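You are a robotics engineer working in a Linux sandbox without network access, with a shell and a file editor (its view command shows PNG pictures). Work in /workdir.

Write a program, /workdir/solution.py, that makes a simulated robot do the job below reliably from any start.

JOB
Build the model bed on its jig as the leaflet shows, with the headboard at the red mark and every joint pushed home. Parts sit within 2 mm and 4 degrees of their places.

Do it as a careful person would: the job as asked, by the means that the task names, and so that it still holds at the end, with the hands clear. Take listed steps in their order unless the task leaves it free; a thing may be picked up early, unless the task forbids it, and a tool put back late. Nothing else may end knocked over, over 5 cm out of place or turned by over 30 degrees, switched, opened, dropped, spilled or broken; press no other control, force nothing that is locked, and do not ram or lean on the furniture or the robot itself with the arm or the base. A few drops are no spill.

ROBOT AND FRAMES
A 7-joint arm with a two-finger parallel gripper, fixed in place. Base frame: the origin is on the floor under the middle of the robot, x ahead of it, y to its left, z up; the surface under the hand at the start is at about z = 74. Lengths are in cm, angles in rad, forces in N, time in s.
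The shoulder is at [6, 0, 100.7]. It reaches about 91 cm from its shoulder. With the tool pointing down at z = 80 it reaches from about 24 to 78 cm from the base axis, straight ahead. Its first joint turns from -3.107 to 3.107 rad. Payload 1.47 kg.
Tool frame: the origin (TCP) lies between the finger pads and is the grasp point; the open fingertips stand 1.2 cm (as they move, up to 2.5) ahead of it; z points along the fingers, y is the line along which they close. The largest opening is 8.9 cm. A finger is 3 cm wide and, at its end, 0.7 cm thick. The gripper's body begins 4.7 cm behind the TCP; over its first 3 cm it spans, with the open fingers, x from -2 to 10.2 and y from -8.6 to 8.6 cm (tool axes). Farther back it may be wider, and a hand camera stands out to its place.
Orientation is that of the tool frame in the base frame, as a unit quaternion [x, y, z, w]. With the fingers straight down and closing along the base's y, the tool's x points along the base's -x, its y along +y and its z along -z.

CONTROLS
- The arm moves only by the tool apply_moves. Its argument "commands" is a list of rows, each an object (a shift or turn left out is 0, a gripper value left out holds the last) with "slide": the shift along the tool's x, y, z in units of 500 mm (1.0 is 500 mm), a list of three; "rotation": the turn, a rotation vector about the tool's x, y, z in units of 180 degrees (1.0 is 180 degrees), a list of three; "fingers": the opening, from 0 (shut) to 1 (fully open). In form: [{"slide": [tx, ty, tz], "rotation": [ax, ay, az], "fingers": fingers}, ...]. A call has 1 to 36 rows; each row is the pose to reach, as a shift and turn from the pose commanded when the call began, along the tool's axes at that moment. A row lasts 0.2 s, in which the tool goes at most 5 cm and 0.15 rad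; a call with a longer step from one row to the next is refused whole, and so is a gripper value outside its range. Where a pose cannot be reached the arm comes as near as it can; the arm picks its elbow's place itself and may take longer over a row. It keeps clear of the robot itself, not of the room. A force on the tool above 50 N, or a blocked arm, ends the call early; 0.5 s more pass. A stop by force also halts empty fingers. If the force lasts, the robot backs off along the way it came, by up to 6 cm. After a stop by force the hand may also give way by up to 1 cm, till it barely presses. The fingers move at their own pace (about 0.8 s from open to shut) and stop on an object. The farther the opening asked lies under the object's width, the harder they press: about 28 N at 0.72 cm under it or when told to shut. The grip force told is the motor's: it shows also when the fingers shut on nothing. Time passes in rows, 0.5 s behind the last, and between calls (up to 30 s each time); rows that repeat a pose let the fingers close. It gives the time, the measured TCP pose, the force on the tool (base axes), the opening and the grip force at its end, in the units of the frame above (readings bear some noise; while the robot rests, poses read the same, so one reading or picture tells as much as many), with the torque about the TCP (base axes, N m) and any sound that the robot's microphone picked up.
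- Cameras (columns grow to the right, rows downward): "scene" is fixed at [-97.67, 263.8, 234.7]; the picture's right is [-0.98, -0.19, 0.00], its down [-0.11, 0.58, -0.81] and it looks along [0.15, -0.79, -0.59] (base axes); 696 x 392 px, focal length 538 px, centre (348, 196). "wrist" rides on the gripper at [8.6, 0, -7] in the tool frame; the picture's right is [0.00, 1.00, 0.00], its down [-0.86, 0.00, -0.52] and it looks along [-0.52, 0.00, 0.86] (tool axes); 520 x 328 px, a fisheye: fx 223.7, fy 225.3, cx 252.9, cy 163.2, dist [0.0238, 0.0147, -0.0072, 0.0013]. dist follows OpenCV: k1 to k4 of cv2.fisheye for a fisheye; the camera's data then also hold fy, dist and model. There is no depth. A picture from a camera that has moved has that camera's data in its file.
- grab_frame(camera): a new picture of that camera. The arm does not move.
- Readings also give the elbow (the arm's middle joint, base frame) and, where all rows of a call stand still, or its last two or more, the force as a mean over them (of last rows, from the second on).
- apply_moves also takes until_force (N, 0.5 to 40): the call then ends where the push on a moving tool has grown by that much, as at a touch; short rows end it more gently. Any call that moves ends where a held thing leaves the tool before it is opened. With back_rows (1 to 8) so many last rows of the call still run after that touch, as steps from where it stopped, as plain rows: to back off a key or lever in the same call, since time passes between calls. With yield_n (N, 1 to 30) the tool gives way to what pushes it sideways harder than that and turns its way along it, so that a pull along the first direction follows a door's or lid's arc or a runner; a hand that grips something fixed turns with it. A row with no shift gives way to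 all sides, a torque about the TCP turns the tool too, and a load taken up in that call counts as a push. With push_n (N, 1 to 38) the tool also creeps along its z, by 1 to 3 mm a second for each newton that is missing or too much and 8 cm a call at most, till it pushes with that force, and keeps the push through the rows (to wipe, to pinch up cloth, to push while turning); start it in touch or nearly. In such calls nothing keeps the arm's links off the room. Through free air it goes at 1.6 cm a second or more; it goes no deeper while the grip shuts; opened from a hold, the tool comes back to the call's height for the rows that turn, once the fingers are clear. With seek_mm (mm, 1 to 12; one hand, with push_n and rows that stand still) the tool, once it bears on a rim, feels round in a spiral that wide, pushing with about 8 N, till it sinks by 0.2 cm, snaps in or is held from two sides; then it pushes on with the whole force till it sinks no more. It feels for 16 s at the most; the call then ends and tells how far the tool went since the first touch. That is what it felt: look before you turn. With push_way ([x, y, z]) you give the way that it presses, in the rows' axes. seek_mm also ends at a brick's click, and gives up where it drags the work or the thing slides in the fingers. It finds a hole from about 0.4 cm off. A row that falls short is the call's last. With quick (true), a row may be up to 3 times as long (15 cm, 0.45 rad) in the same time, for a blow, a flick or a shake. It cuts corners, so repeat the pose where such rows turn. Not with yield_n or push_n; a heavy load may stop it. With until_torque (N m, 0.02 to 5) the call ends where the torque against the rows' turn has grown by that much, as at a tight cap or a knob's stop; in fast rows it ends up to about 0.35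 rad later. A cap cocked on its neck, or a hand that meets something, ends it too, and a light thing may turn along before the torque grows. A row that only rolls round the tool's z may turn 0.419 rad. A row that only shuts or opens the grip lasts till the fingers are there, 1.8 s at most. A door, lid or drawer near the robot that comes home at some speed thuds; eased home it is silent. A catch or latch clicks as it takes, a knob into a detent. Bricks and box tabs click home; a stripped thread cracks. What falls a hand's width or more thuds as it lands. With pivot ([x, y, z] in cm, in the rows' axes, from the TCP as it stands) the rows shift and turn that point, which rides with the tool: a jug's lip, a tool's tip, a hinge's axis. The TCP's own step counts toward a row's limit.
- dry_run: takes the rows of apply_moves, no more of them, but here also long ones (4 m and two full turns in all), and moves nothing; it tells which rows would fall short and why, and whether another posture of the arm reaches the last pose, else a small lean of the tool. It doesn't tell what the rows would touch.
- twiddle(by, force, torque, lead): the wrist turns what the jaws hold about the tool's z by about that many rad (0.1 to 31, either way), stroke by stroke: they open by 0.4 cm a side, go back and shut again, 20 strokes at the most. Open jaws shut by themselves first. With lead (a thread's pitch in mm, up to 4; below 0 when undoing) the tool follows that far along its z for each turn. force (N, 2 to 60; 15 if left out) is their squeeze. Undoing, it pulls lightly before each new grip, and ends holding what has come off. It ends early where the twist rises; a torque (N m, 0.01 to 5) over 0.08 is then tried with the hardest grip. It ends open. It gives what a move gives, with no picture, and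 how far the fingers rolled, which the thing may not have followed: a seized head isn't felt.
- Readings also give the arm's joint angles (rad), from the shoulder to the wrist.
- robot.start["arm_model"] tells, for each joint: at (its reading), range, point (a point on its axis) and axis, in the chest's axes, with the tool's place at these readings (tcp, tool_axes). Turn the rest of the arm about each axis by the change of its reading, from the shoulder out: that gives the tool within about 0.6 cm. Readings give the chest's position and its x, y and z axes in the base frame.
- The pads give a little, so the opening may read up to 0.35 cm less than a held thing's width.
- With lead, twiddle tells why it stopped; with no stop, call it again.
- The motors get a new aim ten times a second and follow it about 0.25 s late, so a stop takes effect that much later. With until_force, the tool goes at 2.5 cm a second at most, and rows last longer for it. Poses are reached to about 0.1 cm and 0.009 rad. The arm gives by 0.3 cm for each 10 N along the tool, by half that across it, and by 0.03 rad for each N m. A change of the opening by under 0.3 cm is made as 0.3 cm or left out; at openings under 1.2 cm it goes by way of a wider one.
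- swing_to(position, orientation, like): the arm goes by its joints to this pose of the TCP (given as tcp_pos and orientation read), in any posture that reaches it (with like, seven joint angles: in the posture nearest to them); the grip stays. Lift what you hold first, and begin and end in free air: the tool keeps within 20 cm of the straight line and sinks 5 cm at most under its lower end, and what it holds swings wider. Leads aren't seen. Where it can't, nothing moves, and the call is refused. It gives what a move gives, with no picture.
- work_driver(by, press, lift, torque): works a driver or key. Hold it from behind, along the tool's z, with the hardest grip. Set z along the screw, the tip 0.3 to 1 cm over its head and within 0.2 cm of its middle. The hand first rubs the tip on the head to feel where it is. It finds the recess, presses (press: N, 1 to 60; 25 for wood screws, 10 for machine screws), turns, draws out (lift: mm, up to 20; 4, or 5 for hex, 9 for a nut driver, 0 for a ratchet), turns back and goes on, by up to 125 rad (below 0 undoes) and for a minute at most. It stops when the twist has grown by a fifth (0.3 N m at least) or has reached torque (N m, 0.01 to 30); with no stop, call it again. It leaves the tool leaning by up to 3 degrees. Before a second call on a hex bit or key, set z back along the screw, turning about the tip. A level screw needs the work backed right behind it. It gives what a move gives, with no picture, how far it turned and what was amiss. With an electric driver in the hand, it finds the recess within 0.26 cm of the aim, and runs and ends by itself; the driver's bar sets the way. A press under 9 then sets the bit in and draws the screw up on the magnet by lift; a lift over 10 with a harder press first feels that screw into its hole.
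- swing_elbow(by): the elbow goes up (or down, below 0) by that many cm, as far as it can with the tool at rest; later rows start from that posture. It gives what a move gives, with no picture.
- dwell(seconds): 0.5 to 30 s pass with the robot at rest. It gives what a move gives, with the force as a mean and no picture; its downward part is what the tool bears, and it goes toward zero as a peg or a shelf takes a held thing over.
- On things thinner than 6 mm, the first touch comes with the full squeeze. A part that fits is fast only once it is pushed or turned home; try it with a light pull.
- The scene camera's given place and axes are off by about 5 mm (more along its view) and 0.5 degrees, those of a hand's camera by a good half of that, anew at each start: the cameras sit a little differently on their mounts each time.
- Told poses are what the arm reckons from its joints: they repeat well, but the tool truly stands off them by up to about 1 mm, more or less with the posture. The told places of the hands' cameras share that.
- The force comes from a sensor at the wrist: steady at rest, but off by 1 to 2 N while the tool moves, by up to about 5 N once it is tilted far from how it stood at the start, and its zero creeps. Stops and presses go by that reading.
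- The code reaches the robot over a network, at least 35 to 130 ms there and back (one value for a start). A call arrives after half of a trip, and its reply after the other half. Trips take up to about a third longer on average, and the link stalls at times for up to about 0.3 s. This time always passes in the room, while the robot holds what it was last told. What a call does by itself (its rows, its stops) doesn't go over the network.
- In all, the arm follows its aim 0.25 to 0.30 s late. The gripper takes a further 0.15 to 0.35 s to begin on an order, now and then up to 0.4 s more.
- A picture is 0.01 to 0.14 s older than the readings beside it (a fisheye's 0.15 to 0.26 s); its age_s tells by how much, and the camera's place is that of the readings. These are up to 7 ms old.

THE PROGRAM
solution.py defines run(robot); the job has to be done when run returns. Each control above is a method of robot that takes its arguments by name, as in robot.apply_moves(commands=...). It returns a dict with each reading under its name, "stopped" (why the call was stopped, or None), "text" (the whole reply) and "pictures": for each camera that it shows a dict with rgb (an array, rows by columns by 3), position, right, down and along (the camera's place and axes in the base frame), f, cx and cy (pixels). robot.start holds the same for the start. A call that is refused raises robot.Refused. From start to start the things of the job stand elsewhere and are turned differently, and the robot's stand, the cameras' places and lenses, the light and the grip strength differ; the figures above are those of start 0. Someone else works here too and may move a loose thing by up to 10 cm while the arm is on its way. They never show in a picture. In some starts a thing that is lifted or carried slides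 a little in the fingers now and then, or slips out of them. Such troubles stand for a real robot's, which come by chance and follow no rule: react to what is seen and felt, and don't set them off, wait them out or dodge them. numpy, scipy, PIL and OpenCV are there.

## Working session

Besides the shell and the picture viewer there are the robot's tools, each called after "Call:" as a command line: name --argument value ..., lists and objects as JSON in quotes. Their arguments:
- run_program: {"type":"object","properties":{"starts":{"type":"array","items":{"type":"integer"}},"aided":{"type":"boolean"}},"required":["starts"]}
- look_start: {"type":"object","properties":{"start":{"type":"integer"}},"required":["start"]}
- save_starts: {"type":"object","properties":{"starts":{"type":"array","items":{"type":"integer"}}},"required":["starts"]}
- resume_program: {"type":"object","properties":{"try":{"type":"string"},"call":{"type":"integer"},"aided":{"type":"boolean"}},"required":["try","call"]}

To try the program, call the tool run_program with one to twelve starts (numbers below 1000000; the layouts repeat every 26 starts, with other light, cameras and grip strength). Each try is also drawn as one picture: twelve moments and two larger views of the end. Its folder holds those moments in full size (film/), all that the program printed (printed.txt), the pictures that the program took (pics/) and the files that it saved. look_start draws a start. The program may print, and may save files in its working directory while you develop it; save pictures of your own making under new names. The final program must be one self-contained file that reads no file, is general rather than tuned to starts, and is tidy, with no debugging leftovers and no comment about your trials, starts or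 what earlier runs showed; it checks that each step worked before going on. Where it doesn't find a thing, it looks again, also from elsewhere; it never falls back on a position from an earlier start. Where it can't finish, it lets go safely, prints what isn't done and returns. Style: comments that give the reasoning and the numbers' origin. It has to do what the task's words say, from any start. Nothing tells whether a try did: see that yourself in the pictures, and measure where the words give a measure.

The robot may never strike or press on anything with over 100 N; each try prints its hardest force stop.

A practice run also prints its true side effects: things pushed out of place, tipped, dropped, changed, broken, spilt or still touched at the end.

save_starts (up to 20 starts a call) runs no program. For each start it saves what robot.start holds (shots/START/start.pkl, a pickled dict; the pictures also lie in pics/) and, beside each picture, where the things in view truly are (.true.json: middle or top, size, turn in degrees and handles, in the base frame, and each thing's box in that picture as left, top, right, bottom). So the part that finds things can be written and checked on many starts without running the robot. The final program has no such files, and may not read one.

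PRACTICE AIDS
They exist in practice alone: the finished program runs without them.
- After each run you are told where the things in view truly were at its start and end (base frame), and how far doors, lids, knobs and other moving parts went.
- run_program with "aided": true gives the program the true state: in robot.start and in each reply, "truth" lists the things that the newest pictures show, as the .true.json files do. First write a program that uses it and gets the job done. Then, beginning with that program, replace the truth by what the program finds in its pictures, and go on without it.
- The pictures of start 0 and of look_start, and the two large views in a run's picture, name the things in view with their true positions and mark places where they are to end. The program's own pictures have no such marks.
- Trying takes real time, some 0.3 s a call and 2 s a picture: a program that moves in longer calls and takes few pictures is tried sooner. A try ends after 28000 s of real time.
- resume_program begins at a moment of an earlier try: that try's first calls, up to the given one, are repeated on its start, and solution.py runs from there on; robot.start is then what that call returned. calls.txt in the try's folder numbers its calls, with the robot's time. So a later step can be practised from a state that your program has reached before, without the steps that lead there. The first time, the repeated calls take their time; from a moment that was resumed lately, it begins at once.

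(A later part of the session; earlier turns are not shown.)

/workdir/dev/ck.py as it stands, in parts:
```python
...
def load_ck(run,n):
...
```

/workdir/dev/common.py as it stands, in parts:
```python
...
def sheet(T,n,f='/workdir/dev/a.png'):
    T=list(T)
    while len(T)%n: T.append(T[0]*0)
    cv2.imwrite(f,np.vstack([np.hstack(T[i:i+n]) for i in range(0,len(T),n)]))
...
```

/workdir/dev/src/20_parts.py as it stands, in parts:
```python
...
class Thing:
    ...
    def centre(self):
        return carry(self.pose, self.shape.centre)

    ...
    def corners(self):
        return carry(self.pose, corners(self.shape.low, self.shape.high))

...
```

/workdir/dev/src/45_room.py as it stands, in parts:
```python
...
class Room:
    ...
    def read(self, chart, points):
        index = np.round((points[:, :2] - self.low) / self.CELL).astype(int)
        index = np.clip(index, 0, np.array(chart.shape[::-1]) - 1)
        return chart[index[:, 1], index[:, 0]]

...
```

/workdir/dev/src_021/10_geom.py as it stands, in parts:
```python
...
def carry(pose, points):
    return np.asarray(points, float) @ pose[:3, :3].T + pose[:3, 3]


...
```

```bash
cd /workdir && sed -n 201,600p dev/src/60_build.py; cat dev/src/70_run.py dev/dbg.py
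```

```text
        thing = self.built[step]
        later = [self.built[other] for other in STEPS[STEPS.index(step) + 1:] if other in self.built]
        return any(thing.distance(carry(other.pose, other.shape.points)).min() < 0.1 for other in later)

    def measure(self, views, thing):
        """A seated part as it is seen (None if it is not), and whether that is within the tolerance."""
        seen = Thing(thing.kind, thing.pose)
        scene = self.others(thing) + [seen]
        refine(views, seen, scene, (0.2, 0.2, 0.15, 0.02, 0.02, 0.02))
        off, turned = seen.centre - thing.centre, np.linalg.norm(twist(inverse(thing.pose) @ seen.pose)[3:])
        log(f"  measure {thing.kind} {len(views)}", off, f"{turned:.3f}", evs(views, seen, scene))  #D
        if not borne_out(views, seen, scene):
            return None, False
        # It cannot be lower than its seat, and one end can be high without the middle showing it.
        lift = (seen.corners() - thing.corners())[:, 2].max()
        within = np.hypot(*off[:2]) < TOLERANCE and lift < TOLERANCE and turned < MOST_TURN
        return seen, within or merit(views, seen, scene) < merit(views, thing, self.scene)

    def find_work(self, views, near):
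        """The tool stands up to a millimetre off its reading, by an amount that depends on the
        posture; so the work is fitted afresh, as it appears from here."""
        self.jig.pose = self.surveyed
        for step, thing in self.built.items():
            thing.pose = self.surveyed @ step.seat
        body = Body(self.assembly, (0.15, 0.15, 0.1, 0.002, 0.002, 0.004), shift(*near))
        fit(views, [body], self.scene + [self.held] * bool(self.held), (6, 4, 3, 2, 2, 2))
        self.work = body.moved  #D

    def sight(self, doubt=12):
        """Find the held part and the work in one picture. Says whether the part was made out.
        One picture tells the part's distance only to about 0.4 cm, and a wrong pose can gain up to
        10 edge points by chance; so the part is taken to have slid only if that gains over doubt."""
        view, held, tool = self.look(), self.held, self.arm.pose
        pads = tool @ shift(z=tip_reach(self.arm.opening) - 1)
        expected = held.pose = tool @ inverse(self.hold)
        fit([view], [Body([held], (0.06, 0.08, 0.03, 0.01, 0.005, 0.005), pads)], [held], (8, 6, 4, 3, 2, 2))
        steady, guesses = borne_out([view], held, [held]), []
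        for tilt, sink in [(0, 0)] if steady else itertools.product(np.arange(-6, 7) * 0.12, (0, 0.6, 1.2)):
            guess = Thing(held.kind, shift(z=-sink) @ pads @ turn(y=tilt) @ inverse(pads) @ expected)
            refine([view], guess, [guess], (0.5, 0.08, 0.4, 0.01, 0.08, 0.005), pads)
            guesses.append((merit([view], guess, [guess]), guess.pose))
        score, pose = max(guesses, key=lambda guess: guess[0])
        change = twist(inverse(pads) @ pose @ inverse(held.pose) @ pads)
        log("  free", change[[0, 2, 4]], f"gain {score - merit([view], held, [held]):.1f}", steady)  #D
        if not steady or (slid(change) and score > merit([view], held, [held]) + doubt):
            log("  SLID")  #D
            held.pose = pose
        self.find_work([view], held.centre)
        snap(view, self.assembly + [held])  #D
        log("  hand", twist(inverse(pads) @ held.pose @ inverse(expected) @ pads), "work", self.work[:3], evs([view], held, [held]))  #D
        if not borne_out([view], held, [held]):
            return False
        self.hold = inverse(held.pose) @ tool
        return True

    # ---- Moving ----

    def move(self, *goals, **options):
        """A move with a check that the part is still in the fingers; returns why it stopped."""
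        why = self.arm.move(*goals, **options)
        if self.held and abs(self.arm.opening - self.width) > 0.4:
            log("  DROP", self.held.kind, why, self.arm.opening, self.arm.pose[:3, 3], self.arm.reply["clock"])  #D
            self.lost_at, self.held = carry(self.arm.pose @ inverse(self.hold), self.held.shape.centre), None
            # What fell may lie anywhere below, so the hand goes straight up before anything else.
            self.arm.move(self.planner.within_reach(shift(z=LOOK_HEIGHT) @ self.arm.aim), step=2, opening=self.width + 0.7)
            raise Trouble("a part slipped out of the fingers")
        return why

    def route(self, goal, opening=None):
        body = hand_points(round(max(self.arm.opening, opening or 0), 1), 0)
        if self.held:
            shape = self.held.shape
            body = np.vstack([body, carry(inverse(self.hold), lattice(shape.low, shape.high, 1))])
        # Loose parts may have been moved, so the empty hand stays above the tallest of them throughout.
        least = max([self.room.bench] + [thing.corners()[:, 2].max() for thing in self.loose if not self.held])
        return self.planner.path(goal, self.scene, body, least)

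    def travel(self, goal, opening=None):
        arm, way = self.arm, self.route(goal, opening)
        # A swing goes high, so with a part in the fingers it is made only if it has to be.
        if arm.twisting(way) > (2 if self.held else 0.9):
            self.swing_towards(goal)
            way = self.route(goal, opening)
        why = self.move(*way, step=4.8, rest=1, opening=opening)
        if why:
            log("  TRAVEL", why, arm.pose[:3, 3], arm.joints)  #D
            self.move(self.planner.within_reach(shift(z=LOOK_HEIGHT) @ arm.aim), step=2)
            raise Trouble(f"stopped on the way: {why}")
        arm.settle()

    def swing_towards(self, goal):
        """Get into the plain posture by the joints, 50 cm from the shoulder and 32 cm over the
        bench: there a swing's 20 cm of leeway and 5 cm of sinking meet nothing."""
        arm, kinematics = self.arm, self.arm.kinematics

        def aloft(pose):
            bearing = kinematics.bearing(pose[:3, 3])
            spot = kinematics.shoulder[:2] + 50 * np.array([np.cos(bearing), np.sin(bearing)])
            return frame(pose[:3, :3], (*spot, self.room.bench + 32))

        log("  SWING", arm.pose[:3, 3], goal[:3, 3], arm.joints)  #D
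        self.move(*self.route(aloft(arm.aim)), step=4.8)
        for pose in (goal, arm.aim):
            try:
                return arm.swing(aloft(pose))
            except Trouble as trouble:
                print(f"No swing: {trouble}")

    def align(self, pose):
        """Bring the held part to the pose. The arm lands within about half a millimetre of its
        aim, which is all the play that the joints have, so it corrects by its readings."""
        arm, shape = self.arm, self.held.shape
        foot = corners(shape.low, shape.high)[::2]
        for _ in range(3):
            now = arm.pose @ inverse(self.hold)
            miss = np.abs(carry(inverse(pose) @ now, foot) - foot).max(0)
            if miss[:2].max() < 0.06 and miss[2] < 0.2:
                break
            self.move(pose @ inverse(now) @ arm.aim, step=1, rest=1)
        log("  align", _, twist(inverse(pose) @ arm.pose @ inverse(self.hold)))  #D

    def above(self, pose):
        """How far the held part is above the pose."""
        centre = self.held.shape.centre
        return carry(self.arm.pose @ inverse(self.hold), centre)[2] - carry(pose, centre)[2]

    def lower(self, pose, force):
        """Straight down till the part bears with the force; returns how far above the pose that is.
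        At 1.25 cm a second the stop's lag adds about 4 N."""
        why = self.move(shift(z=-self.above(pose) - 1) @ self.arm.aim, step=0.25, rest=1, until_force=force)
        log("  lower", why and why[:18], twist(inverse(pose) @ self.arm.pose @ inverse(self.hold)), self.arm.force)  #D
        return self.above(pose)

    # ---- Handling ----

    def look_closely(self, thing):
        """From just above a loose part: see that it and its neighbours lie as believed."""
        views, around = [self.look()], self.around(thing)
        for other in around:
            if other in self.loose and (other is thing or evidence(views, other, around)[1].sum() > 100):
                before = other.pose
                refine(views, other, around, (0.3, 0.3, 0.05, 0.004, 0.004, 0.03))
                if other is thing or not borne_out(views, other, around):  #D
                    log("  see", other.kind, other is thing, evs(views, other, around))  #D
                if not borne_out(views, other, around):
                    other.pose = before
                    if other is thing or gone(views, other, around):
                        snap(views[0], around)  #D
                        self.lose(other)
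                        raise Trouble("a part is not where it was")
        snap(views[0], around)  #D
        if self.tell_side(views, thing):
            raise Trouble("a part lies the other way round")

    def lose(self, thing):
        self.lost_at = thing.centre
        self.loose.remove(thing)

    def pick(self, thing, grip):
        arm, planned = self.arm, thing.pose
        way, over = way_out(thing, grip.part @ grip.hold)
        self.travel(shift(*(way * max(over, LOOK_HEIGHT))) @ grip.part @ grip.hold, grip.opening)
        self.look_closely(thing)
        part = thing.pose @ inverse(planned) @ grip.part
        tool = part @ grip.hold
        if not self.planner.clear(self.room.heights(self.others(thing)), tool, grip.opening, 0.05):
            raise Trouble("the fingers have no room")
        why = arm.move(shift(*(way * over)) @ tool, step=3) or arm.move(tool, step=0.4, rest=1, until_force=5)
        # Round a low part the fingertips go within 2 mm of the bench, and may just touch it.
        if why and way @ (arm.pose - tool)[:3, 3] < 0.3:
            why = arm.move(shift(*(way * 0.1)) @ arm.aim, rest=1)
            log("  touched")  #D
        if not why:
            arm.follow([arm.aim], opening=0)
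        log(" pick", thing.kind, f"cost {grip.cost:.1f} tilt {np.arccos(-tool[2, 2].clip(-1, 1)):.2f} roll {tool[2, 1]:.2f} moved", twist(inverse(planned) @ thing.pose)[[0, 1, 5]], why and why[:60], "w", arm.opening, arm.reply["finger_force"], arm.pose[:3, 3] - tool[:3, 3])  #D
        self.loose.remove(thing)
        self.held, self.hold, self.width = thing, inverse(part) @ arm.pose, grip.width
        thing.pose = part
        # Someone may have moved it even while the hand came down. But the hand's shadow can hide
        # it too; so if it has been found at the same place again, the right width is proof enough.
        if why or abs(arm.opening - grip.width) > 0.3 or not (self.sight() or thing.failed_holds):
            thing.pose, self.lost_at = part, thing.centre
            thing.failed_holds.append(grip.hold)
            self.loose.append(thing)
            self.let_go(grip.opening)
            raise Trouble("the grip missed")

    def let_go(self, opening):
        arm = self.arm
        way, over = way_out(Thing(self.held.kind, arm.pose @ inverse(self.hold)), arm.pose)
        self.held = None
        arm.follow([arm.aim], opening=opening)
        arm.move(self.planner.within_reach(shift(*(way * max(over, LOOK_HEIGHT))) @ arm.aim), step=2, rest=1)

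    def drag(self, thing, tool, way):
        """Slide a part over the bench under a fingertip. Pressing 0.15 cm past the touch gives
        about 3 N, and the part lags some 0.3 cm behind the hand."""
        arm = self.arm
        self.travel(self.planner.within_reach(shift(z=LOOK_HEIGHT) @ tool), 0)
        arm.move(shift(z=2) @ tool, shift(z=0.8) @ tool, step=2)
        touched = arm.move(shift(z=-0.7) @ tool, step=0.25, rest=1, until_force=4)
        log(" drag", thing.kind, way, touched and touched[:20], arm.pose[:3, 3] - tool[:3, 3])  #D
        if touched:
            pressed = shift(z=-0.15) @ arm.aim
            arm.move(pressed, rest=1)
            arm.move(shift(*(way + 0.3 * unit(way))) @ pressed, step=0.5, rest=1, until_force=15)
        self.lose(thing)
        arm.move(self.planner.within_reach(shift(z=LOOK_HEIGHT) @ arm.aim), step=2)
        self.find_again()

    def set_down(self, place):
        held, planned = self.held, self.hold
        self.travel(shift(z=2.5) @ place @ self.hold)
        if not self.sight():
            self.lost_at = place[:3, 3]
        elif slid(twist(inverse(planned) @ self.hold)):
            raise Trouble("the part has slid in the fingers")
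        touched = self.move(shift(z=0.5) @ place @ self.hold, step=0.5, rest=1, until_force=6)
        if touched or abs(self.lower(place, 3)) > 0.5:
            self.lost_at = place[:3, 3]
        held.pose = place
        self.loose.append(held)
        self.let_go(self.width + 1)

    def put_aside(self):
        """Put the held part down on a free place: upright if the grip allows it, and with the
        fingers clear of the bench if it can be."""
        shape, heights, planner = self.held.shape, self.room.heights(self.scene), self.planner
        for gap, turns in itertools.product((0, 2), range(3)):
            places = [place @ symmetry for place in planner.lay_bys(shape, heights, turns)[:32]
                      for symmetry in shape.symmetries]
            for place in sorted(places, key=lambda place: np.round(planner.strain(place @ self.hold, 2))):
                tool = shift(z=gap) @ place @ self.hold
                if (planner.strain(tool, 2) < np.inf and planner.clear(heights, tool, self.width + 1)
                        and planner.reachable(heights, tool)):
                    return self.set_down(place)
        raise Trouble("there is no place to put the part down")

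    def fetch(self, step):
        """Take a part for the step, in a grip that can seat it; by way of lay-bys if need be."""
        for _ in range(6):
            things = [thing for thing in self.loose if thing.kind == step.kind]
            if not things:
                self.lost_at = self.jig.centre
                raise Trouble(f"no {step.kind} was found")
            # One that has fallen onto something is in the way, so it comes first.
            things = [thing for thing in things if thing.centre[2] - np.ptp(thing.corners()[:, 2]) / 2 > self.room.bench + 0.5
                      or np.abs(thing.pose[2, :3]).max() < 0.999] or things
            heights = {thing: self.room.heights(self.others(thing)) for thing in things}
            for most_stops in range(4):
                ways = [(self.planner.first_grip(thing, heights[thing], step, most_stops), thing) for thing in things]
                grip, thing = min(ways, key=lambda way: way[0].cost if way[0] else np.inf)
                if grip and grip.cost < STOP_COST * (most_stops + 1):
                    break
            if grip is None:
                drags = ((thing, self.planner.drag(thing, heights[thing])) for thing in things)
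                thing, drag = next((option for option in drags if option[1]), (None, None))
                if drag is None:
                    break
                self.drag(thing, *drag)
                continue
            self.pick(thing, grip)
            if grip.goal is None:
                return
            self.set_down(grip.goal)
            if self.lost_at is not None:
                self.find_again()
        raise Trouble(f"the {step.kind} cannot be gripped")

    def seat(self, step):
        """Slide the held part into its joints and push it home. They have hardly any play, so a
        part that bears on a rim feels its way in; if that fails, it is lifted and sighted anew.
        Says whether the part was felt to stop at just the depth of its seat."""
        arm, held, gripped = self.arm, self.held, self.hold
        self.travel(shift(z=step.entry + 2) @ self.jig.pose @ step.seat @ self.hold)
        height = step.entry + 0.3
        for attempt in range(4):
            # Once the part has failed to go in, a slide is no longer unlikely.
            if not (self.sight(doubt=3) if attempt else self.sight()):
                held.failed_holds.append(self.hold)
                raise Trouble("the part in the fingers cannot be made out")
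            seat = self.jig.pose @ step.seat
            if not (self.planner.clear(self.room.heights(self.scene), shift(z=0.4) @ seat @ self.hold, arm.opening, 0)
                    and self.planner.strain(seat @ self.hold, height) < np.inf):
                held.failed_holds.append(self.hold)
                raise Trouble("the part has slid too far in the fingers")
            self.align(shift(z=height) @ seat)
            checkpoint(self, "hover")  #D
            left = self.lower(seat, 7)
            # Cross rails and posts meet two rims, one below the other.
            for _ in range(2):
                before = left
                for ease in (arm.wiggle, arm.feel_round):
                    if left > max(HOME, before - 0.3):
                        ease()
                        log("  EASE", ease.__name__, twist(inverse(seat) @ arm.pose @ inverse(self.hold)), arm.force, arm.reply["clock"], arm.reply["stopped"])  #D
                        left = self.lower(seat, 7)
                if left > before - 0.15:
                    break
            # A part may have slid a little unseen; so one that stops only that much short for the
            # second time is let go of, and the check decides.
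            if left < (0.35 if attempt else HOME):
                self.let_go(self.width + 0.7)
                held.pose = seat
                self.built[step] = held
                return abs(left) < HOME and not slid(twist(inverse(gripped) @ self.hold))
            height = min(left + 0.6, step.entry + 0.3)
            self.move(shift(z=height - self.above(seat) + 0.3) @ arm.aim, step=0.5, rest=1)
            arm.settle()
        raise Trouble("the part does not go in")

    def check(self, step, felt_home):
        """With the hand lifted, the part has to show where it belongs. In doubt, look from all round."""
        views, thing = [self.look()], self.built[step]
        self.find_work(views, thing.centre)
        snap(views[0], self.assembly)  #D
        if not (self.measure(views, thing)[1] and felt_home):
            self.take_stock(self.look_round(thing.centre))
            if step not in self.built:
                self.lost_at = thing.centre if self.missing() else None
                raise Trouble("the part does not sit right")

    def build(self):
        """Always the first step of the leaflet that is not done, till none is left and all looks right."""
        troubles = collections.Counter()
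        while True:
            step = next((step for step in STEPS if step not in self.built), None)
            name = step.name if step else "last look"
            log(name, self.arm.reply["clock"]); checkpoint(self, "step")  #D
            try:
                if self.held:
                    self.put_aside()
                elif self.lost_at is not None:
                    self.find_again()
                elif step:
                    self.fetch(step)
                    self.check(step, self.seat(step))
                else:
                    self.take_stock(self.look_round(self.jig.centre))
                    if len(self.built) == len(STEPS):
                        return
            except Trouble as trouble:
                log(" TROUBLE", trouble)  #D
                print(f"{name}: {trouble}")
                troubles[name] += 1
                if troubles[name] == ATTEMPTS:
                    return

    def withdraw(self):
        """Leave nothing in the fingers, and the hand high above the bench."""
        arm = self.arm
        if self.held:
            try:
                self.put_aside()
            except Trouble:
                arm.move(shift(z=self.room.bench - arm.aim[2, 3]) @ arm.aim, step=0.4, until_force=3)
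                self.let_go(self.width + 1)
        if self.planner:
            arm.move(self.planner.within_reach(shift(z=max(0, self.room.bench + 28 - arm.aim[2, 3])) @ arm.aim))


def run(robot):
    robot = Counted(robot)  #D
    builder = Builder(robot)
    for stage in ((builder.survey, builder.build), (builder.withdraw,)):
        try:
            for action in stage:
                action()
        except Trouble as trouble:
            print(f"Stopped: {trouble}")
    undone = [step.name for step in STEPS if step not in builder.built]
    print("Not done: " + ", ".join(undone) if undone else "The bed is built.")
import pickle
np.set_printoptions(precision=3,suppress=True,linewidth=200)
LOG=open('log.txt','w'); NS=[0]; NC=[0]
def log(*a): print(*a,file=LOG,flush=True)
def dump(name,views): pickle.dump([(v.image.astype(np.uint8),v.tool) for v in views],open(name+'.pkl','wb'))
def snap(v,things):
    NS[0]+=1
    pickle.dump((v.image.astype(np.uint8),v.tool,v.camera.mount,v.opening,[(t.kind,t.pose) for t in things]),open(f'v{NS[0]:03d}.pkl','wb'))
    log(f'   [v{NS[0]} call {NC[0]}]')
def checkpoint(b,tag):
    T=lambda t:None if t is None else (t.kind,t.pose)
    pickle.dump(dict(jig=T(b.jig),loose=[T(t) for t in b.loose],built={k.name:T(t) for k,t in b.built.items()},held=T(b.held),hold=b.hold,width=b.width,lost_at=b.lost_at,aim=b.arm.aim,reply={k:v for k,v in b.arm.reply.items() if k not in('pictures','truth')},
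      cam=b.camera.__dict__,surveyed=b.surveyed,kin=b.arm.kinematics.__dict__),open(f'c{NC[0]:04d}.pkl','wb'))
    if not hasattr(b,'roomsaved'):
        b.roomsaved=1; np.savez_compressed('room.npz',**b.room.__dict__)
    log(f'   <checkpoint {tag} call {NC[0]}>')
class Counted:
    def __init__(s,r): s.r=r; s.start=r.start; s.Refused=r.Refused
    def __getattr__(s,n):
        def f(**k):
            NC[0]+=1
            return getattr(s.r,n)(**k)
        return f
def evs(views,t,scene):
    f,e=evidence(views,t,scene); return f'ev {f[0]:.0f}/{e[0]:.0f} {f[1]:.0f}/{e[1]:.0f}'
```

```bash
cd /workdir && ls runs | tail -30; grep -h " drag" runs/020_start*/log.txt runs/021_start*/log.txt; cat dev/t_sim.py; cat dev/ck.py; ls runs/021_start15 | head -30
```

```text
012_start8
013_start4
014_start4
015_start1
015_start10
015_start12
015_start4
015_start5
015_start8
016_start1
017_start1
017_start10
017_start12
017_start4
017_start5
017_start8
018_start12
019_start12
020_start12
020_start13
020_start14
020_start6
020_start7
020_start9
021_start15
021_start16
021_start17
021_start18
021_start19
021_start3
 drag slat [-1.061 -1.061  0.   ] stopped in row 5: th [ 0.051 -0.012  0.135]
 drag slat [-2.772 -1.148  0.   ] stopped in row 6: th [0.089 0.045 0.114]
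 drag slat [-4.619 -1.913  0.   ] stopped in row 6: th [0.032 0.031 0.026]
 drag slat [-4.619 -1.913  0.   ] stopped in row 6: th [0.079 0.095 0.057]
 drag post [8. 0. 0.] None [-0.009  0.009 -0.716]
 drag dark plank [1.148 2.772 0.   ] stopped in row 6: th [-0.006 -0.009  0.078]
 drag slat [-2.121 -2.121  0.   ] stopped in row 5: th [ 0.03  -0.006  0.065]
 drag beam [4.619 1.913 0.   ] stopped in row 5: th [ 0.049 -0.016  0.115]
 drag beam [-0.574 -1.386  0.   ] stopped in row 6: th [ 0.056 -0.009  0.074]
 drag beam [1.061 1.061 0.   ] stopped in row 5: th [ 0.029 -0.004  0.087]
 drag beam [-1.061 -1.061  0.   ] stopped in row 5: th [ 0.027 -0.039  0.095]
 drag beam [1.061 1.061 0.   ] stopped in row 5: th [-0.017 -0.096  0.081]
 drag beam [-1.061 -1.061  0.   ] stopped in row 5: th [-0.011 -0.02   0.073]
 drag beam [1.061 1.061 0.   ] stopped in row 5: th [0.021 0.069 0.079]
 drag beam [-1.061 -1.061  0.   ] stopped in row 6: th [0.074 0.1   0.098]
 drag beam [0.574 1.386 0.   ] stopped in row 5: th [0.017 0.032 0.13 ]
 drag beam [1.5 0.  0. ] stopped in row 6: th [ 0.002 -0.025  0.099]
 drag beam [-1.5  0.   0. ] stopped in row 6: th [-0.034  0.01   0.079]
 drag beam [1.5 0.  0. ] stopped in row 5: th [ 0.038 -0.02   0.126]
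 drag beam [-1.5  0.   0. ] stopped in row 6: th [0.075 0.022 0.089]
 drag beam [1.5 0.  0. ] stopped in row 6: th [0.071 0.01  0.094]
 drag beam [-1.5  0.   0. ] stopped in row 6: th [ 0.061 -0.09   0.073]
 drag beam [1.5 0.  0. ] stopped in row 6: th [-0.003 -0.033  0.113]
 drag beam [-1.5  0.   0. ] stopped in row 6: th [0.044 0.003 0.077]
 drag beam [1.5 0.  0. ] stopped in row 6: th [0.011 0.008 0.108]
 drag beam [-1.5  0.   0. ] stopped in row 6: th [ 0.027 -0.02   0.07 ]
 drag beam [1.5 0.  0. ] stopped in row 6: th [-0.004  0.009  0.079]
 drag beam [-1.5  0.   0. ] stopped in row 6: th [ 0.021 -0.022  0.085]
 drag beam [1.5 0.  0. ] stopped in row 6: th [-0.02  -0.008  0.08 ]
 drag beam [-1.5  0.   0. ] stopped in row 6: th [ 0.082 -0.002  0.084]
 drag beam [1.5 0.  0. ] stopped in row 5: th [-0.011 -0.014  0.073]
 drag beam [-1.5  0.   0. ] stopped in row 5: th [0.046 0.032 0.098]
 drag beam [1.5 0.  0. ] stopped in row 6: th [ 0.035 -0.006  0.086]
 drag beam [-1.5  0.   0. ] stopped in row 6: th [0.051 0.041 0.096]
 drag beam [1.5 0.  0. ] stopped in row 6: th [0.077 0.023 0.097]
 drag beam [-1.5  0.   0. ] stopped in row 5: th [0.057 0.035 0.084]
 drag beam [1.5 0.  0. ] stopped in row 6: th [0.042 0.014 0.074]
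 drag beam [-1.5  0.   0. ] stopped in row 6: th [0.05  0.041 0.101]
 drag beam [1.5 0.  0. ] stopped in row 6: th [0.05  0.003 0.074]
 drag beam [-1.5  0.   0. ] stopped in row 6: th [0.058 0.021 0.084]
 drag beam [1.5 0.  0. ] stopped in row 6: th [ 0.089 -0.025  0.102]
 drag beam [-1.5  0.   0. ] stopped in row 6: th [ 0.058 -0.043  0.061]
 drag beam [1.5 0.  0. ] stopped in row 6: th [0.004 0.072 0.098]
 drag beam [-1.5  0.   0. ] stopped in row 6: th [0.047 0.021 0.115]
 drag beam [1.5 0.  0. ] stopped in row 6: th [-0.007  0.031  0.102]
 drag beam [-1.5  0.   0. ] stopped in row 6: th [ 0.037 -0.059  0.072]
 drag beam [1.5 0.  0. ] stopped in row 6: th [0.027 0.061 0.084]
 drag beam [-1.5  0.   0. ] stopped in row 6: th [0.078 0.017 0.086]
 drag beam [1.5 0.  0. ] stopped in row 6: th [0.019 0.037 0.089]
 drag beam [-1.5  0.   0. ] stopped in row 6: th [0.066 0.02  0.096]
 drag beam [1.5 0.  0. ] stopped in row 6: th [0.074 0.007 0.077]
 drag beam [-1.5  0.   0. ] stopped in row 5: th [0.086 0.012 0.088]
 drag beam [1.5 0.  0. ] stopped in row 6: th [ 0.03  -0.003  0.084]
 drag beam [-1.5  0.   0. ] stopped in row 6: th [0.014 0.059 0.087]
 drag beam [1.5 0.  0. ] stopped in row 6: th [0.018 0.017 0.1  ]
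 drag beam [-1.5  0.   0. ] stopped in row 6: th [-0.019  0.033  0.084]
 drag beam [1.5 0.  0. ] stopped in row 6: th [ 0.094 -0.044  0.104]
 drag beam [-1.5  0.   0. ] stopped in row 5: th [-0.035 -0.021  0.087]
 drag beam [ 1.386 -0.574  0.   ] stopped in row 6: th [0.045 0.053 0.094]
 drag beam [-1.386  0.574  0.   ] stopped in row 6: th [0.072 0.045 0.096]
 drag beam [1.5 0.  0. ] stopped in row 6: th [ 0.051 -0.014  0.095]
 drag beam [-1.5  0.   0. ] stopped in row 6: th [0.025 0.021 0.061]
 drag beam [ 1.386 -0.574  0.   ] stopped in row 6: th [0.038 0.07  0.102]
 drag beam [-1.386  0.574  0.   ] stopped in row 5: th [0.019 0.001 0.076]
 drag beam [ 1.386 -0.574  0.   ] stopped in row 6: th [ 0.088 -0.03   0.05 ]
 drag beam [-1.386  0.574  0.   ] stopped in row 6: th [0.032 0.027 0.076]
 drag beam [ 1.386 -0.574  0.   ] stopped in row 6: th [0.018 0.033 0.09 ]
 drag beam [-1.386  0.574  0.   ] stopped in row 5: th [0.035 0.026 0.094]
 drag beam [ 1.386 -0.574  0.   ] stopped in row 6: th [ 0.084 -0.023  0.098]
 drag beam [-1.386  0.574  0.   ] stopped in row 6: th [0.077 0.039 0.079]
 drag beam [ 1.386 -0.574  0.   ] stopped in row 6: th [ 0.067 -0.026  0.098]
 drag beam [-1.386  0.574  0.   ] stopped in row 6: th [ 0.038 -0.03   0.088]
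 drag beam [ 1.386 -0.574  0.   ] stopped in row 6: th [0.051 0.032 0.093]
 drag cherry plank [-1.061  1.061  0.   ] stopped in row 5: th [0.024 0.048 0.15 ]
# whole builds with only the kinematics emulated
exec(open('/workdir/dev/t4.py').read().split("if __name__")[0])
OUT=[]
def log(*a):
    if any(w in str(a[0]) for w in('SWING','TRAVEL','TROUBLE','drag')): OUT.append(' '.join(map(str,a))[:110])
class SimArm(Arm):
    def follow(s,poses,opening=None,**o):
        for p in poses:
            j=s.kinematics.solve(p,s.joints)
            if j is None: s.aim=s.pose; return 'out of reach'
            s.joints=j; s.pose=s.aim=p; s.worst=max(s.worst,abs(j[2])); s.low=min(s.low,j[5])
        if opening is not None: s.opening=opening or s.w
    def swing(s,goal): s.joints=s.kinematics.solve(goal); s.pose=s.aim=goal
class Sim(Builder):
    def sight(s): return True
    def look_closely(s,t): pass
    def check(s,*a): pass
    def take_stock(s,*a): pass
    def look(s): pass
    def lower(s,pose,f): s.move(pose@s.hold); return 0
    def pick(s,t,g):
        s.arm.w=g.width; Builder.pick(s,t,g)
        tool=g.part@g.hold
        if g.goal is not None or g.cost>2.5: OUT.append(f'{t.kind} {g.cost:.1f} {desc(g)} j6 {s.arm.joints[5]:.1f}'+('' if g.goal is None else f'@{g.goal[0,3]:.0f},{g.goal[1,3]:.0f}'))
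    def drag(s,t,tool,way):
        log('drag',t.kind,way); s.arm.w=0; s.travel(s.planner.within_reach(shift(z=7)@tool),0); s.arm.move(tool,shift(*way)@tool,shift(*way)@shift(z=7)@tool); t.pose=shift(*way)@t.pose
        s.travel(s.planner.vantage(s.camera_at(54,t.centre[1]*.7,98,0,.3),s.scene),8.88)
for n in map(int,sys.argv[1:]):
    F,P=setup(n); r=R(); r.start=pickle.load(open(f'/workdir/shots/{n}/start.pkl','rb')); OUT.clear(); t=time.time()
    b=Sim(r); a=b.arm=SimArm(r); a.worst=0; a.low=9; a.reply=dict(a.reply); a.swing(b.camera_at(54,2,102,-1.4,0))
    b.jig=F[0]; b.loose=F[1:]; b.room=P.room; b.planner=Planner(a,P.room,F[0]); b.build()
    print(n,len(b.built),f'{time.time()-t:.0f}s j3 {a.worst:.1f} j6 {a.low:.1f}',' | '.join(OUT),flush=True)
exec(open('/workdir/dev/common.py').read())
class FakeArm(Arm):
    def __init__(s,c):
        s.kinematics=Kinematics.__new__(Kinematics); s.kinematics.__dict__.update(c['kin']); s.read(c['reply']); s.aim=c['aim']
def load_ck(run,n):
    d=glob.glob('/workdir/runs/'+run)[0]
    c=pickle.load(open(f'{d}/c{n:04d}.pkl','rb'))
    b=Builder.__new__(Builder); T=lambda t:None if t is None else Thing(*t)
    b.jig=T(c['jig']); b.loose=[T(t) for t in c['loose']]; b.built={STEPS[i]:T(t) for i,t in enumerate(c['built'].values())} if any(',' in k for k in c['built']) else {next(q for q in STEPS if q.name==k):T(t) for k,t in c['built'].items()}; b.held=T(c['held']); b.hold=c['hold']
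    b.reseated=collections.Counter(); b.width=c.get('width'); b.lost_at=c.get('lost_at')
    b.arm=FakeArm(c); b.camera=Camera.__new__(Camera); b.camera.__dict__.update(c['cam']); b.surveyed=c['surveyed']
    b.room=Room.__new__(Room); b.room.__dict__.update(dict(np.load(d+'/room.npz'))); b.planner=Planner(b.arm,b.room,b.jig)
    return b
def changes(run,lim=0.5):
    d=glob.glob('/workdir/runs/'+run)[0]; prev=None
    for f in sorted(glob.glob(d+'/c0*.pkl')):
        c=pickle.load(open(f,'rb')); L=[Thing(*t) for t in c['loose']]
        if prev is not None:
            for t in L:
                same=[p for p in prev if p.kind==t.kind]
                if not same: print(f[-8:],'new',t.kind,t.centre); continue
                p=min(same,key=lambda p:np.linalg.norm(p.centre-t.centre))
                if np.linalg.norm(p.centre-t.centre)>lim:
                    gone=[q.centre for q in same if min(np.linalg.norm(q.centre-u.centre) for u in L if u.kind==t.kind)>lim]
                    print(f[-8:],t.kind,gone,'->',t.centre,twist(t.pose)[3:])
        prev=L
c0037.pkl
c0048.pkl
c0056.pkl
c0065.pkl
c0069.pkl
c0078.pkl
c0084.pkl
c0095.pkl
c0103.pkl
c0113.pkl
c0117.pkl
c0126.pkl
c0130.pkl
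c0140.pkl
c0146.pkl
c0154.pkl
c0164.pkl
c0175.pkl
c0181.pkl
c0191.pkl
c0195.pkl
c0204.pkl
c0210.pkl
c0219.pkl
c0223.pkl
c0233.pkl
c0237.pkl
c0248.pkl
c0252.pkl
c0263.pkl
```

```bash
cd /workdir && cat dev/t_rec.py; cat dev/t_sv2.py; cat dev/mkres.py; cat dev/sn.py; ls dev
```

```text
# plan the recovery of parts lying any way at a recorded stage: t_rec.py run [random count]
exec(open('/workdir/dev/ck.py').read())
def chain(b,t,step):
    out=[]
    for _ in range(5):
        H=b.room.heights(b.others(t))
        for ms in range(4):
            g=b.planner.first_grip(t,H,step,ms)
            if g and g.cost<STOP_COST*(ms+1): break
        if g is None:
            d=b.planner.drag(t,H)
            if d is None: return out+['NONE']
            out.append(f'drag {np.linalg.norm(d[1]):.0f}'); t.pose=shift(*d[1])@t.pose; continue
        end=(b.jig.pose@step.seat if g.goal is None else g.goal)
        tl=lambda p:np.arccos(-p[2,2].clip(-1,1))
        off=(g.hold@shift(z=1.5))[t.shape.size.argmax(),3]-t.shape.centre[t.shape.size.argmax()]
        out.append(f'{tl(g.part@g.hold):.2f}>{tl(end@g.hold):.2f}@{off:.0f}')
        if g.goal is None: return out
        t.pose=g.goal
    return out+['LOOP']
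if __name__=='__main__':
  if len(sys.argv)==1:
    for run,n,i in(('021_start18',138,5),('021_start17',None,8),('021_start15',364,17)):
        N=[int(f[-8:-4]) for f in sorted(glob.glob(f'/workdir/runs/{run}/c0*.pkl'))]
        for k in ([k for k in N if k>=n][:1] if n else [k for k in N if k>175][:2]) if run!='021_start15' else [348]:
            b=load_ck(run,k); step=STEPS[i]; t=[t for t in b.loose if t.kind==step.kind]
            if t: t0=time.time(); c=t[0].centre; print(run,k,c,chain(b,t[0],step),f'{time.time()-t0:.0f}s',flush=True)
  else:
    rng=np.random.default_rng(int(sys.argv[2])); runs=sorted(glob.glob('/workdir/runs/02[01]_*'))
    for it in range(int(sys.argv[1])):
        d=runs[rng.integers(len(runs))]; C=sorted(glob.glob(d+'/c0*.pkl')); b=load_ck(os.path.basename(d),int(C[rng.integers(len(C))][-8:-4]))
        step=next((s for s in STEPS if s not in b.built),None)
        if step is None or b.held: continue
        c=[t for t in b.loose if t.kind==step.kind]
        if not c: continue
        t=c[0]; p0=t.centre; R=rests(t.kind,True); H=b.room.heights(b.others(t))
        for _ in range(200):
            att=R[rng.integers(len(R))]; xy=p0[:2]+rng.random()*.6*(b.jig.centre[:2]-p0[:2])+rng.normal(0,2.5,2)
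            yaw=np.arctan2(*t.lengthwise[1::-1])+rng.normal(0,.3) if t.kind!='leg' else rng.random()*7
            pose=shift(*xy,b.room.bench+t.shape.extent(att)[2]/2)@turn(z=yaw)@att
            if b.room.headroom(H,carry(pose,lattice(t.shape.low,t.shape.high,.4)))>-.05: break
        t.pose=pose; t0=time.time(); c=t.centre
        print(os.path.basename(d),step.name,c[:2].round(0),pose[2,:3].round(0),chain(b,t,step),f'{time.time()-t0:.0f}s',flush=True)
exec(open('/workdir/dev/ck.py').read())
for d in sorted(glob.glob('/workdir/runs/'+sys.argv[1]))[int(sys.argv[2])::2]:
    run,s=os.path.basename(d).split('_start'); cam,V=load_survey(s,run); V=V[:17]; final=cam.mount.copy(); cam.mount=cam.told.copy()
    jig=find_jig(V,74)
    fit(V,[Body([jig],(1,1,.5,.001,.001,.1))],[jig],(12,10,8,6,5,4,3,3,2),calibrate=True)
    bench=jig.pose[2,3]; F=search(V,Plan(V,*BENCH_AREA,bench+.9),bench,[q.kind for q in STEPS],[jig])
    E=[(lambda f,e:(f.sum()/e.sum(),f[1]/e[1]))(*evidence(nearest_views(V,f,6),f,F+[jig])) for f in F]; E=np.array(E)
    print(run,s,len(F),'told',twist(inverse(final)@cam.told)[:3],'first',twist(inverse(final)@cam.mount),'min ev',E.min(0),F[E[:,0].argmin()].kind,'slack',np.abs([v.slack for v in V]).max(0)[:3].max().round(2),flush=True)
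    P=Plan(V,*BENCH_AREA,bench+.9); W=collections.defaultdict(list)
    for t in F:
        shape=t.shape; core=lattice(shape.low+.3,shape.high-.3,.8); core=carry(t.pose,core[shape.solid(core)])
        seen=[tints(v.colours(v.pixels(core[None])))[0,v.visible(core,[o for o in F if o is not t])] for v in nearest_views(V,t,6)]
        r,y,l=np.median(np.vstack(seen),0)-P.bare; W[shape.wood].append((r,r+y))
    c=pickle.load(open(sorted(glob.glob(d+'/c0*.pkl'))[0],'rb')); L=[Thing(*q) for q in c['loose']]
    print('    ',{k:(np.min(w,0).round(2).tolist(),np.max(w,0).round(2).tolist()) for k,w in W.items()},[(t.kind,t.centre) for t in F if not any(o.kind==t.kind and np.linalg.norm(o.centre-t.centre)<.5 for o in L)])
# usage: mkres.py run call  -> dev/state.py with restore(robot)
import sys,base64,zlib,pickle,glob,numpy as np
d=glob.glob('/workdir/runs/'+sys.argv[1])[0]
c=pickle.load(open(f'{d}/c{int(sys.argv[2]):04d}.pkl','rb')); room=dict(np.load(d+'/room.npz'))
blob=base64.b64encode(zlib.compress(pickle.dumps((c,room)),9)).decode()
open('/workdir/dev/state.py','w').write(f'''
def restore(robot):
    import base64,zlib
    c,room=pickle.loads(zlib.decompress(base64.b64decode("{blob}")))
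    b=Builder.__new__(Builder); T=lambda t:None if t is None else Thing(*t)
    b.robot=robot=Counted(robot); NC[0]={int(sys.argv[2])}
    b.jig=T(c['jig']); b.loose=[T(t) for t in c['loose']]; b.built={{next(q for q in STEPS if q.name==k):T(t) for k,t in c['built'].items()}}; b.held=T(c['held']); b.hold=c['hold']
    b.reseated=collections.Counter(); b.width=c.get('width'); b.lost_at=c.get('lost_at')
    a=b.arm=Arm.__new__(Arm); a.robot=robot; a.kinematics=Kinematics.__new__(Kinematics); a.kinematics.__dict__.update(c['kin']); a.read(c['reply']); a.aim=c['aim']
    b.camera=Camera.__new__(Camera); b.camera.__dict__.update(c['cam']); b.surveyed=c['surveyed']
    b.room=Room.__new__(Room); b.room.__dict__.update(room); b.planner=Planner(b.arm,b.room,b.jig)
    return b
''')
print(len(blob))
exec(open('/workdir/dev/common.py').read())
def load_snap(d,n):
    im,tool,mount,op,T=pickle.load(open(f'{d}/v{n:03d}.pkl','rb'))
    c=pickle.load(open(sorted(glob.glob(d+'/c0*.pkl'))[0],'rb'))
    cam=Camera.__new__(Camera); cam.__dict__.update(c['cam']); cam.mount=mount
    return View(cam,im,tool,op),[Thing(*t) for t in T]
if __name__=='__main__':
    d=sorted(glob.glob('/workdir/runs/'+sys.argv[1]+'*'))[0]; I=[]
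    sc=float(os.environ.get('SC',1.5))
    for n in sys.argv[2:]:
        v,T=load_snap(d,abs(int(n))); im=draw(v,T if int(n)>0 else [],sc=sc); cv2.putText(im,n,(5,25),0,.8,(0,255,255),2); I.append(im)
    sheet(I,min(len(I),int(1600/520/sc)))
a.png
b.png
cam.py
ck.py
common.py
dbg.py
dims.pkl
dims.py
fit0.py
found0.pkl
found1.pkl
found2.pkl
found3.pkl
found4.pkl
found5.pkl
found6.pkl
found7.pkl
found8.pkl
found9.pkl
kin.py
lay.png
layouts.py
lib0.py
mk.sh
mkres.py
o1.txt
o2.txt
post.py
room0.npz
room1.npz
room2.npz
room3.npz
room4.npz
room5.npz
room6.npz
room7.npz
room8.npz
room9.npz
sn.py
sol_020.py
src
src_012
src_021
state.py
sv.py
t.py
t.tmp.py
t2.py
t3.py
t4.py
t5.py
t6.py
t_em.py
t_fa.py
t_j6.py
t_meas.py
t_rec.py
t_res.py
t_see.py
t_sim.py
t_sp.py
t_sv.py
t_sv2.py
vw.py
x_drag.py
x_feel.py
x_j.py
x_r.py
x_run.py
x_survey.py
zoom.py
```

```bash
cd /workdir && cat dev/common.py; cat > dev/t_lay.py <<'E'
exec(open('/workdir/dev/ck.py').read())
def top(b,title='',sc=5):
    im=np.full((int(130*sc),int(76*sc),3),200,np.uint8)
    P=lambda p:np.int32(np.c_[(p[:,0]-20)*sc,(75-p[:,1])*sc])
    cl=(b.room.clutter>b.room.bench+.1)
    ys,xs=np.nonzero(cl[::2,::2]); pts=P(np.c_[xs*.2+20,ys*.2-60]); pts=pts[(pts[:,1]>=0)&(pts[:,1]<im.shape[0])&(pts[:,0]<im.shape[1])]; im[pts[:,1],pts[:,0]]=150
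    for t in sorted(b.scene,key=lambda t:t.corners()[:,2].max()):
        col={'pale':(170,230,250),'cherry':(60,110,200),'dark':(30,40,70)}[t.shape.wood]
        if t.kind=='jig': col=(220,240,240)
        h=cv2.convexHull(P(t.corners())); cv2.fillConvexPoly(im,h,col); cv2.polylines(im,[h],True,(0,0,0))
    m=carry(b.jig.pose,[(13.7,-5,0),(13.7,5,0)]); cv2.polylines(im,[P(m)],False,(0,0,255),3)
    for t in b.loose: cv2.putText(im,''.join(w[0] for w in t.kind.split())+(t.kind[1] if ' ' not in t.kind else ''),tuple(P(t.centre[None])[0].tolist()),0,.4,(255,0,0),1)
    cv2.putText(im,title,(5,20),0,.6,(0,0,0),2)
    return im
if __name__=='__main__':
    I=[]
    for r in sys.argv[1:]:
        n=int(sorted(glob.glob(f'/workdir/runs/{r}/c0*.pkl'))[0][-8:-4]); I.append(top(load_ck(r,n),r))
    sheet(I,4)
E
python3 dev/t_lay.py 021_start15 021_start16 021_start17 021_start18 021_start19 021_start3 020_start6 020_start7
```

```text
import glob,pickle,json,time,sys,os
for f in sorted(glob.glob('/workdir/dev/src/*.py')): exec(compile(open(f).read(),f,'exec'))
log=print; snap=checkpoint=dump=lambda *a:None
def evs(views,t,scene):
    f,e=evidence(views,t,scene); return f'ev {f[0]:.0f}/{e[0]:.0f} {f[1]:.0f}/{e[1]:.0f}'
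np.set_printoptions(precision=3,suppress=True,linewidth=170)
def toolof(r): return frame(Rotation.from_quat(r['orientation']).as_matrix(),r['tcp_pos'])
def load_survey(s,run='*'):
    D=pickle.load(open(sorted(glob.glob(f'/workdir/runs/{run}_start{s}/survey.pkl'))[-1],'rb'))
    if isinstance(D[0][0],dict):
        cam=Camera(D[0][0],toolof(D[0][1]))
        return cam,[View(cam,p['rgb'],toolof(r),r['grip_width']) for p,r in D]
    d=sorted(glob.glob(f'/workdir/runs/{run}_start{s}/survey.pkl'))[-1][:-11]
    c=pickle.load(open(sorted(glob.glob(d+'/c0*.pkl'))[0],'rb'))
    cam=Camera.__new__(Camera); cam.__dict__.update(c['cam'])
    return cam,[View(cam,im,tool,8.88) for im,tool in D]
def draw(v,things,scene=None,sc=2,mask=False,col=(255,0,0)):
    im=v.image[...,::-1].clip(0,255).astype(np.uint8).copy()
    if mask: im[~v.free]=im[~v.free]//2+np.array([0,90,0],np.uint8)
    im=cv2.resize(im,None,fx=sc,fy=sc,interpolation=cv2.INTER_CUBIC)
    for t in things:
        P,_=sightings(v,t,scene or things)
        for u in (v.pixels(P)+.5)*sc-.5: cv2.circle(im,tuple(np.round(u*16).astype(int)),10,col,-1,cv2.LINE_AA,4)
    return im
def sheet(T,n,f='/workdir/dev/a.png'):
    T=list(T)
    while len(T)%n: T.append(T[0]*0)
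    cv2.imwrite(f,np.vstack([np.hstack(T[i:i+n]) for i in range(0,len(T),n)]))
NM={'model leg':'leg','long side rail':'side rail','foot rail':'foot rail','notched head rail':'head rail','centre beam':'beam','model slat':'slat','forked post':'post','cherry plank':'cherry plank','dark plank':'dark plank'}
def truth(s):
    T={}
    for c in ('scene','wrist'):
        for q in json.load(open(f'/workdir/shots/{s}/pics/000_{c}.true.json'))['things']: T[tuple(q['centre'])]=q
    return list(T.values())
def errs(s,F):
    E=[]
    for q in truth(s):
        c=[f for f in F if f.kind==NM.get(q['name'])]
        if not c: continue
        f=min(c,key=lambda f:np.linalg.norm(f.centre-q['centre']))
        E.append(f.centre-q['centre'])
    return np.mean(E,0),np.std(E,0)
```

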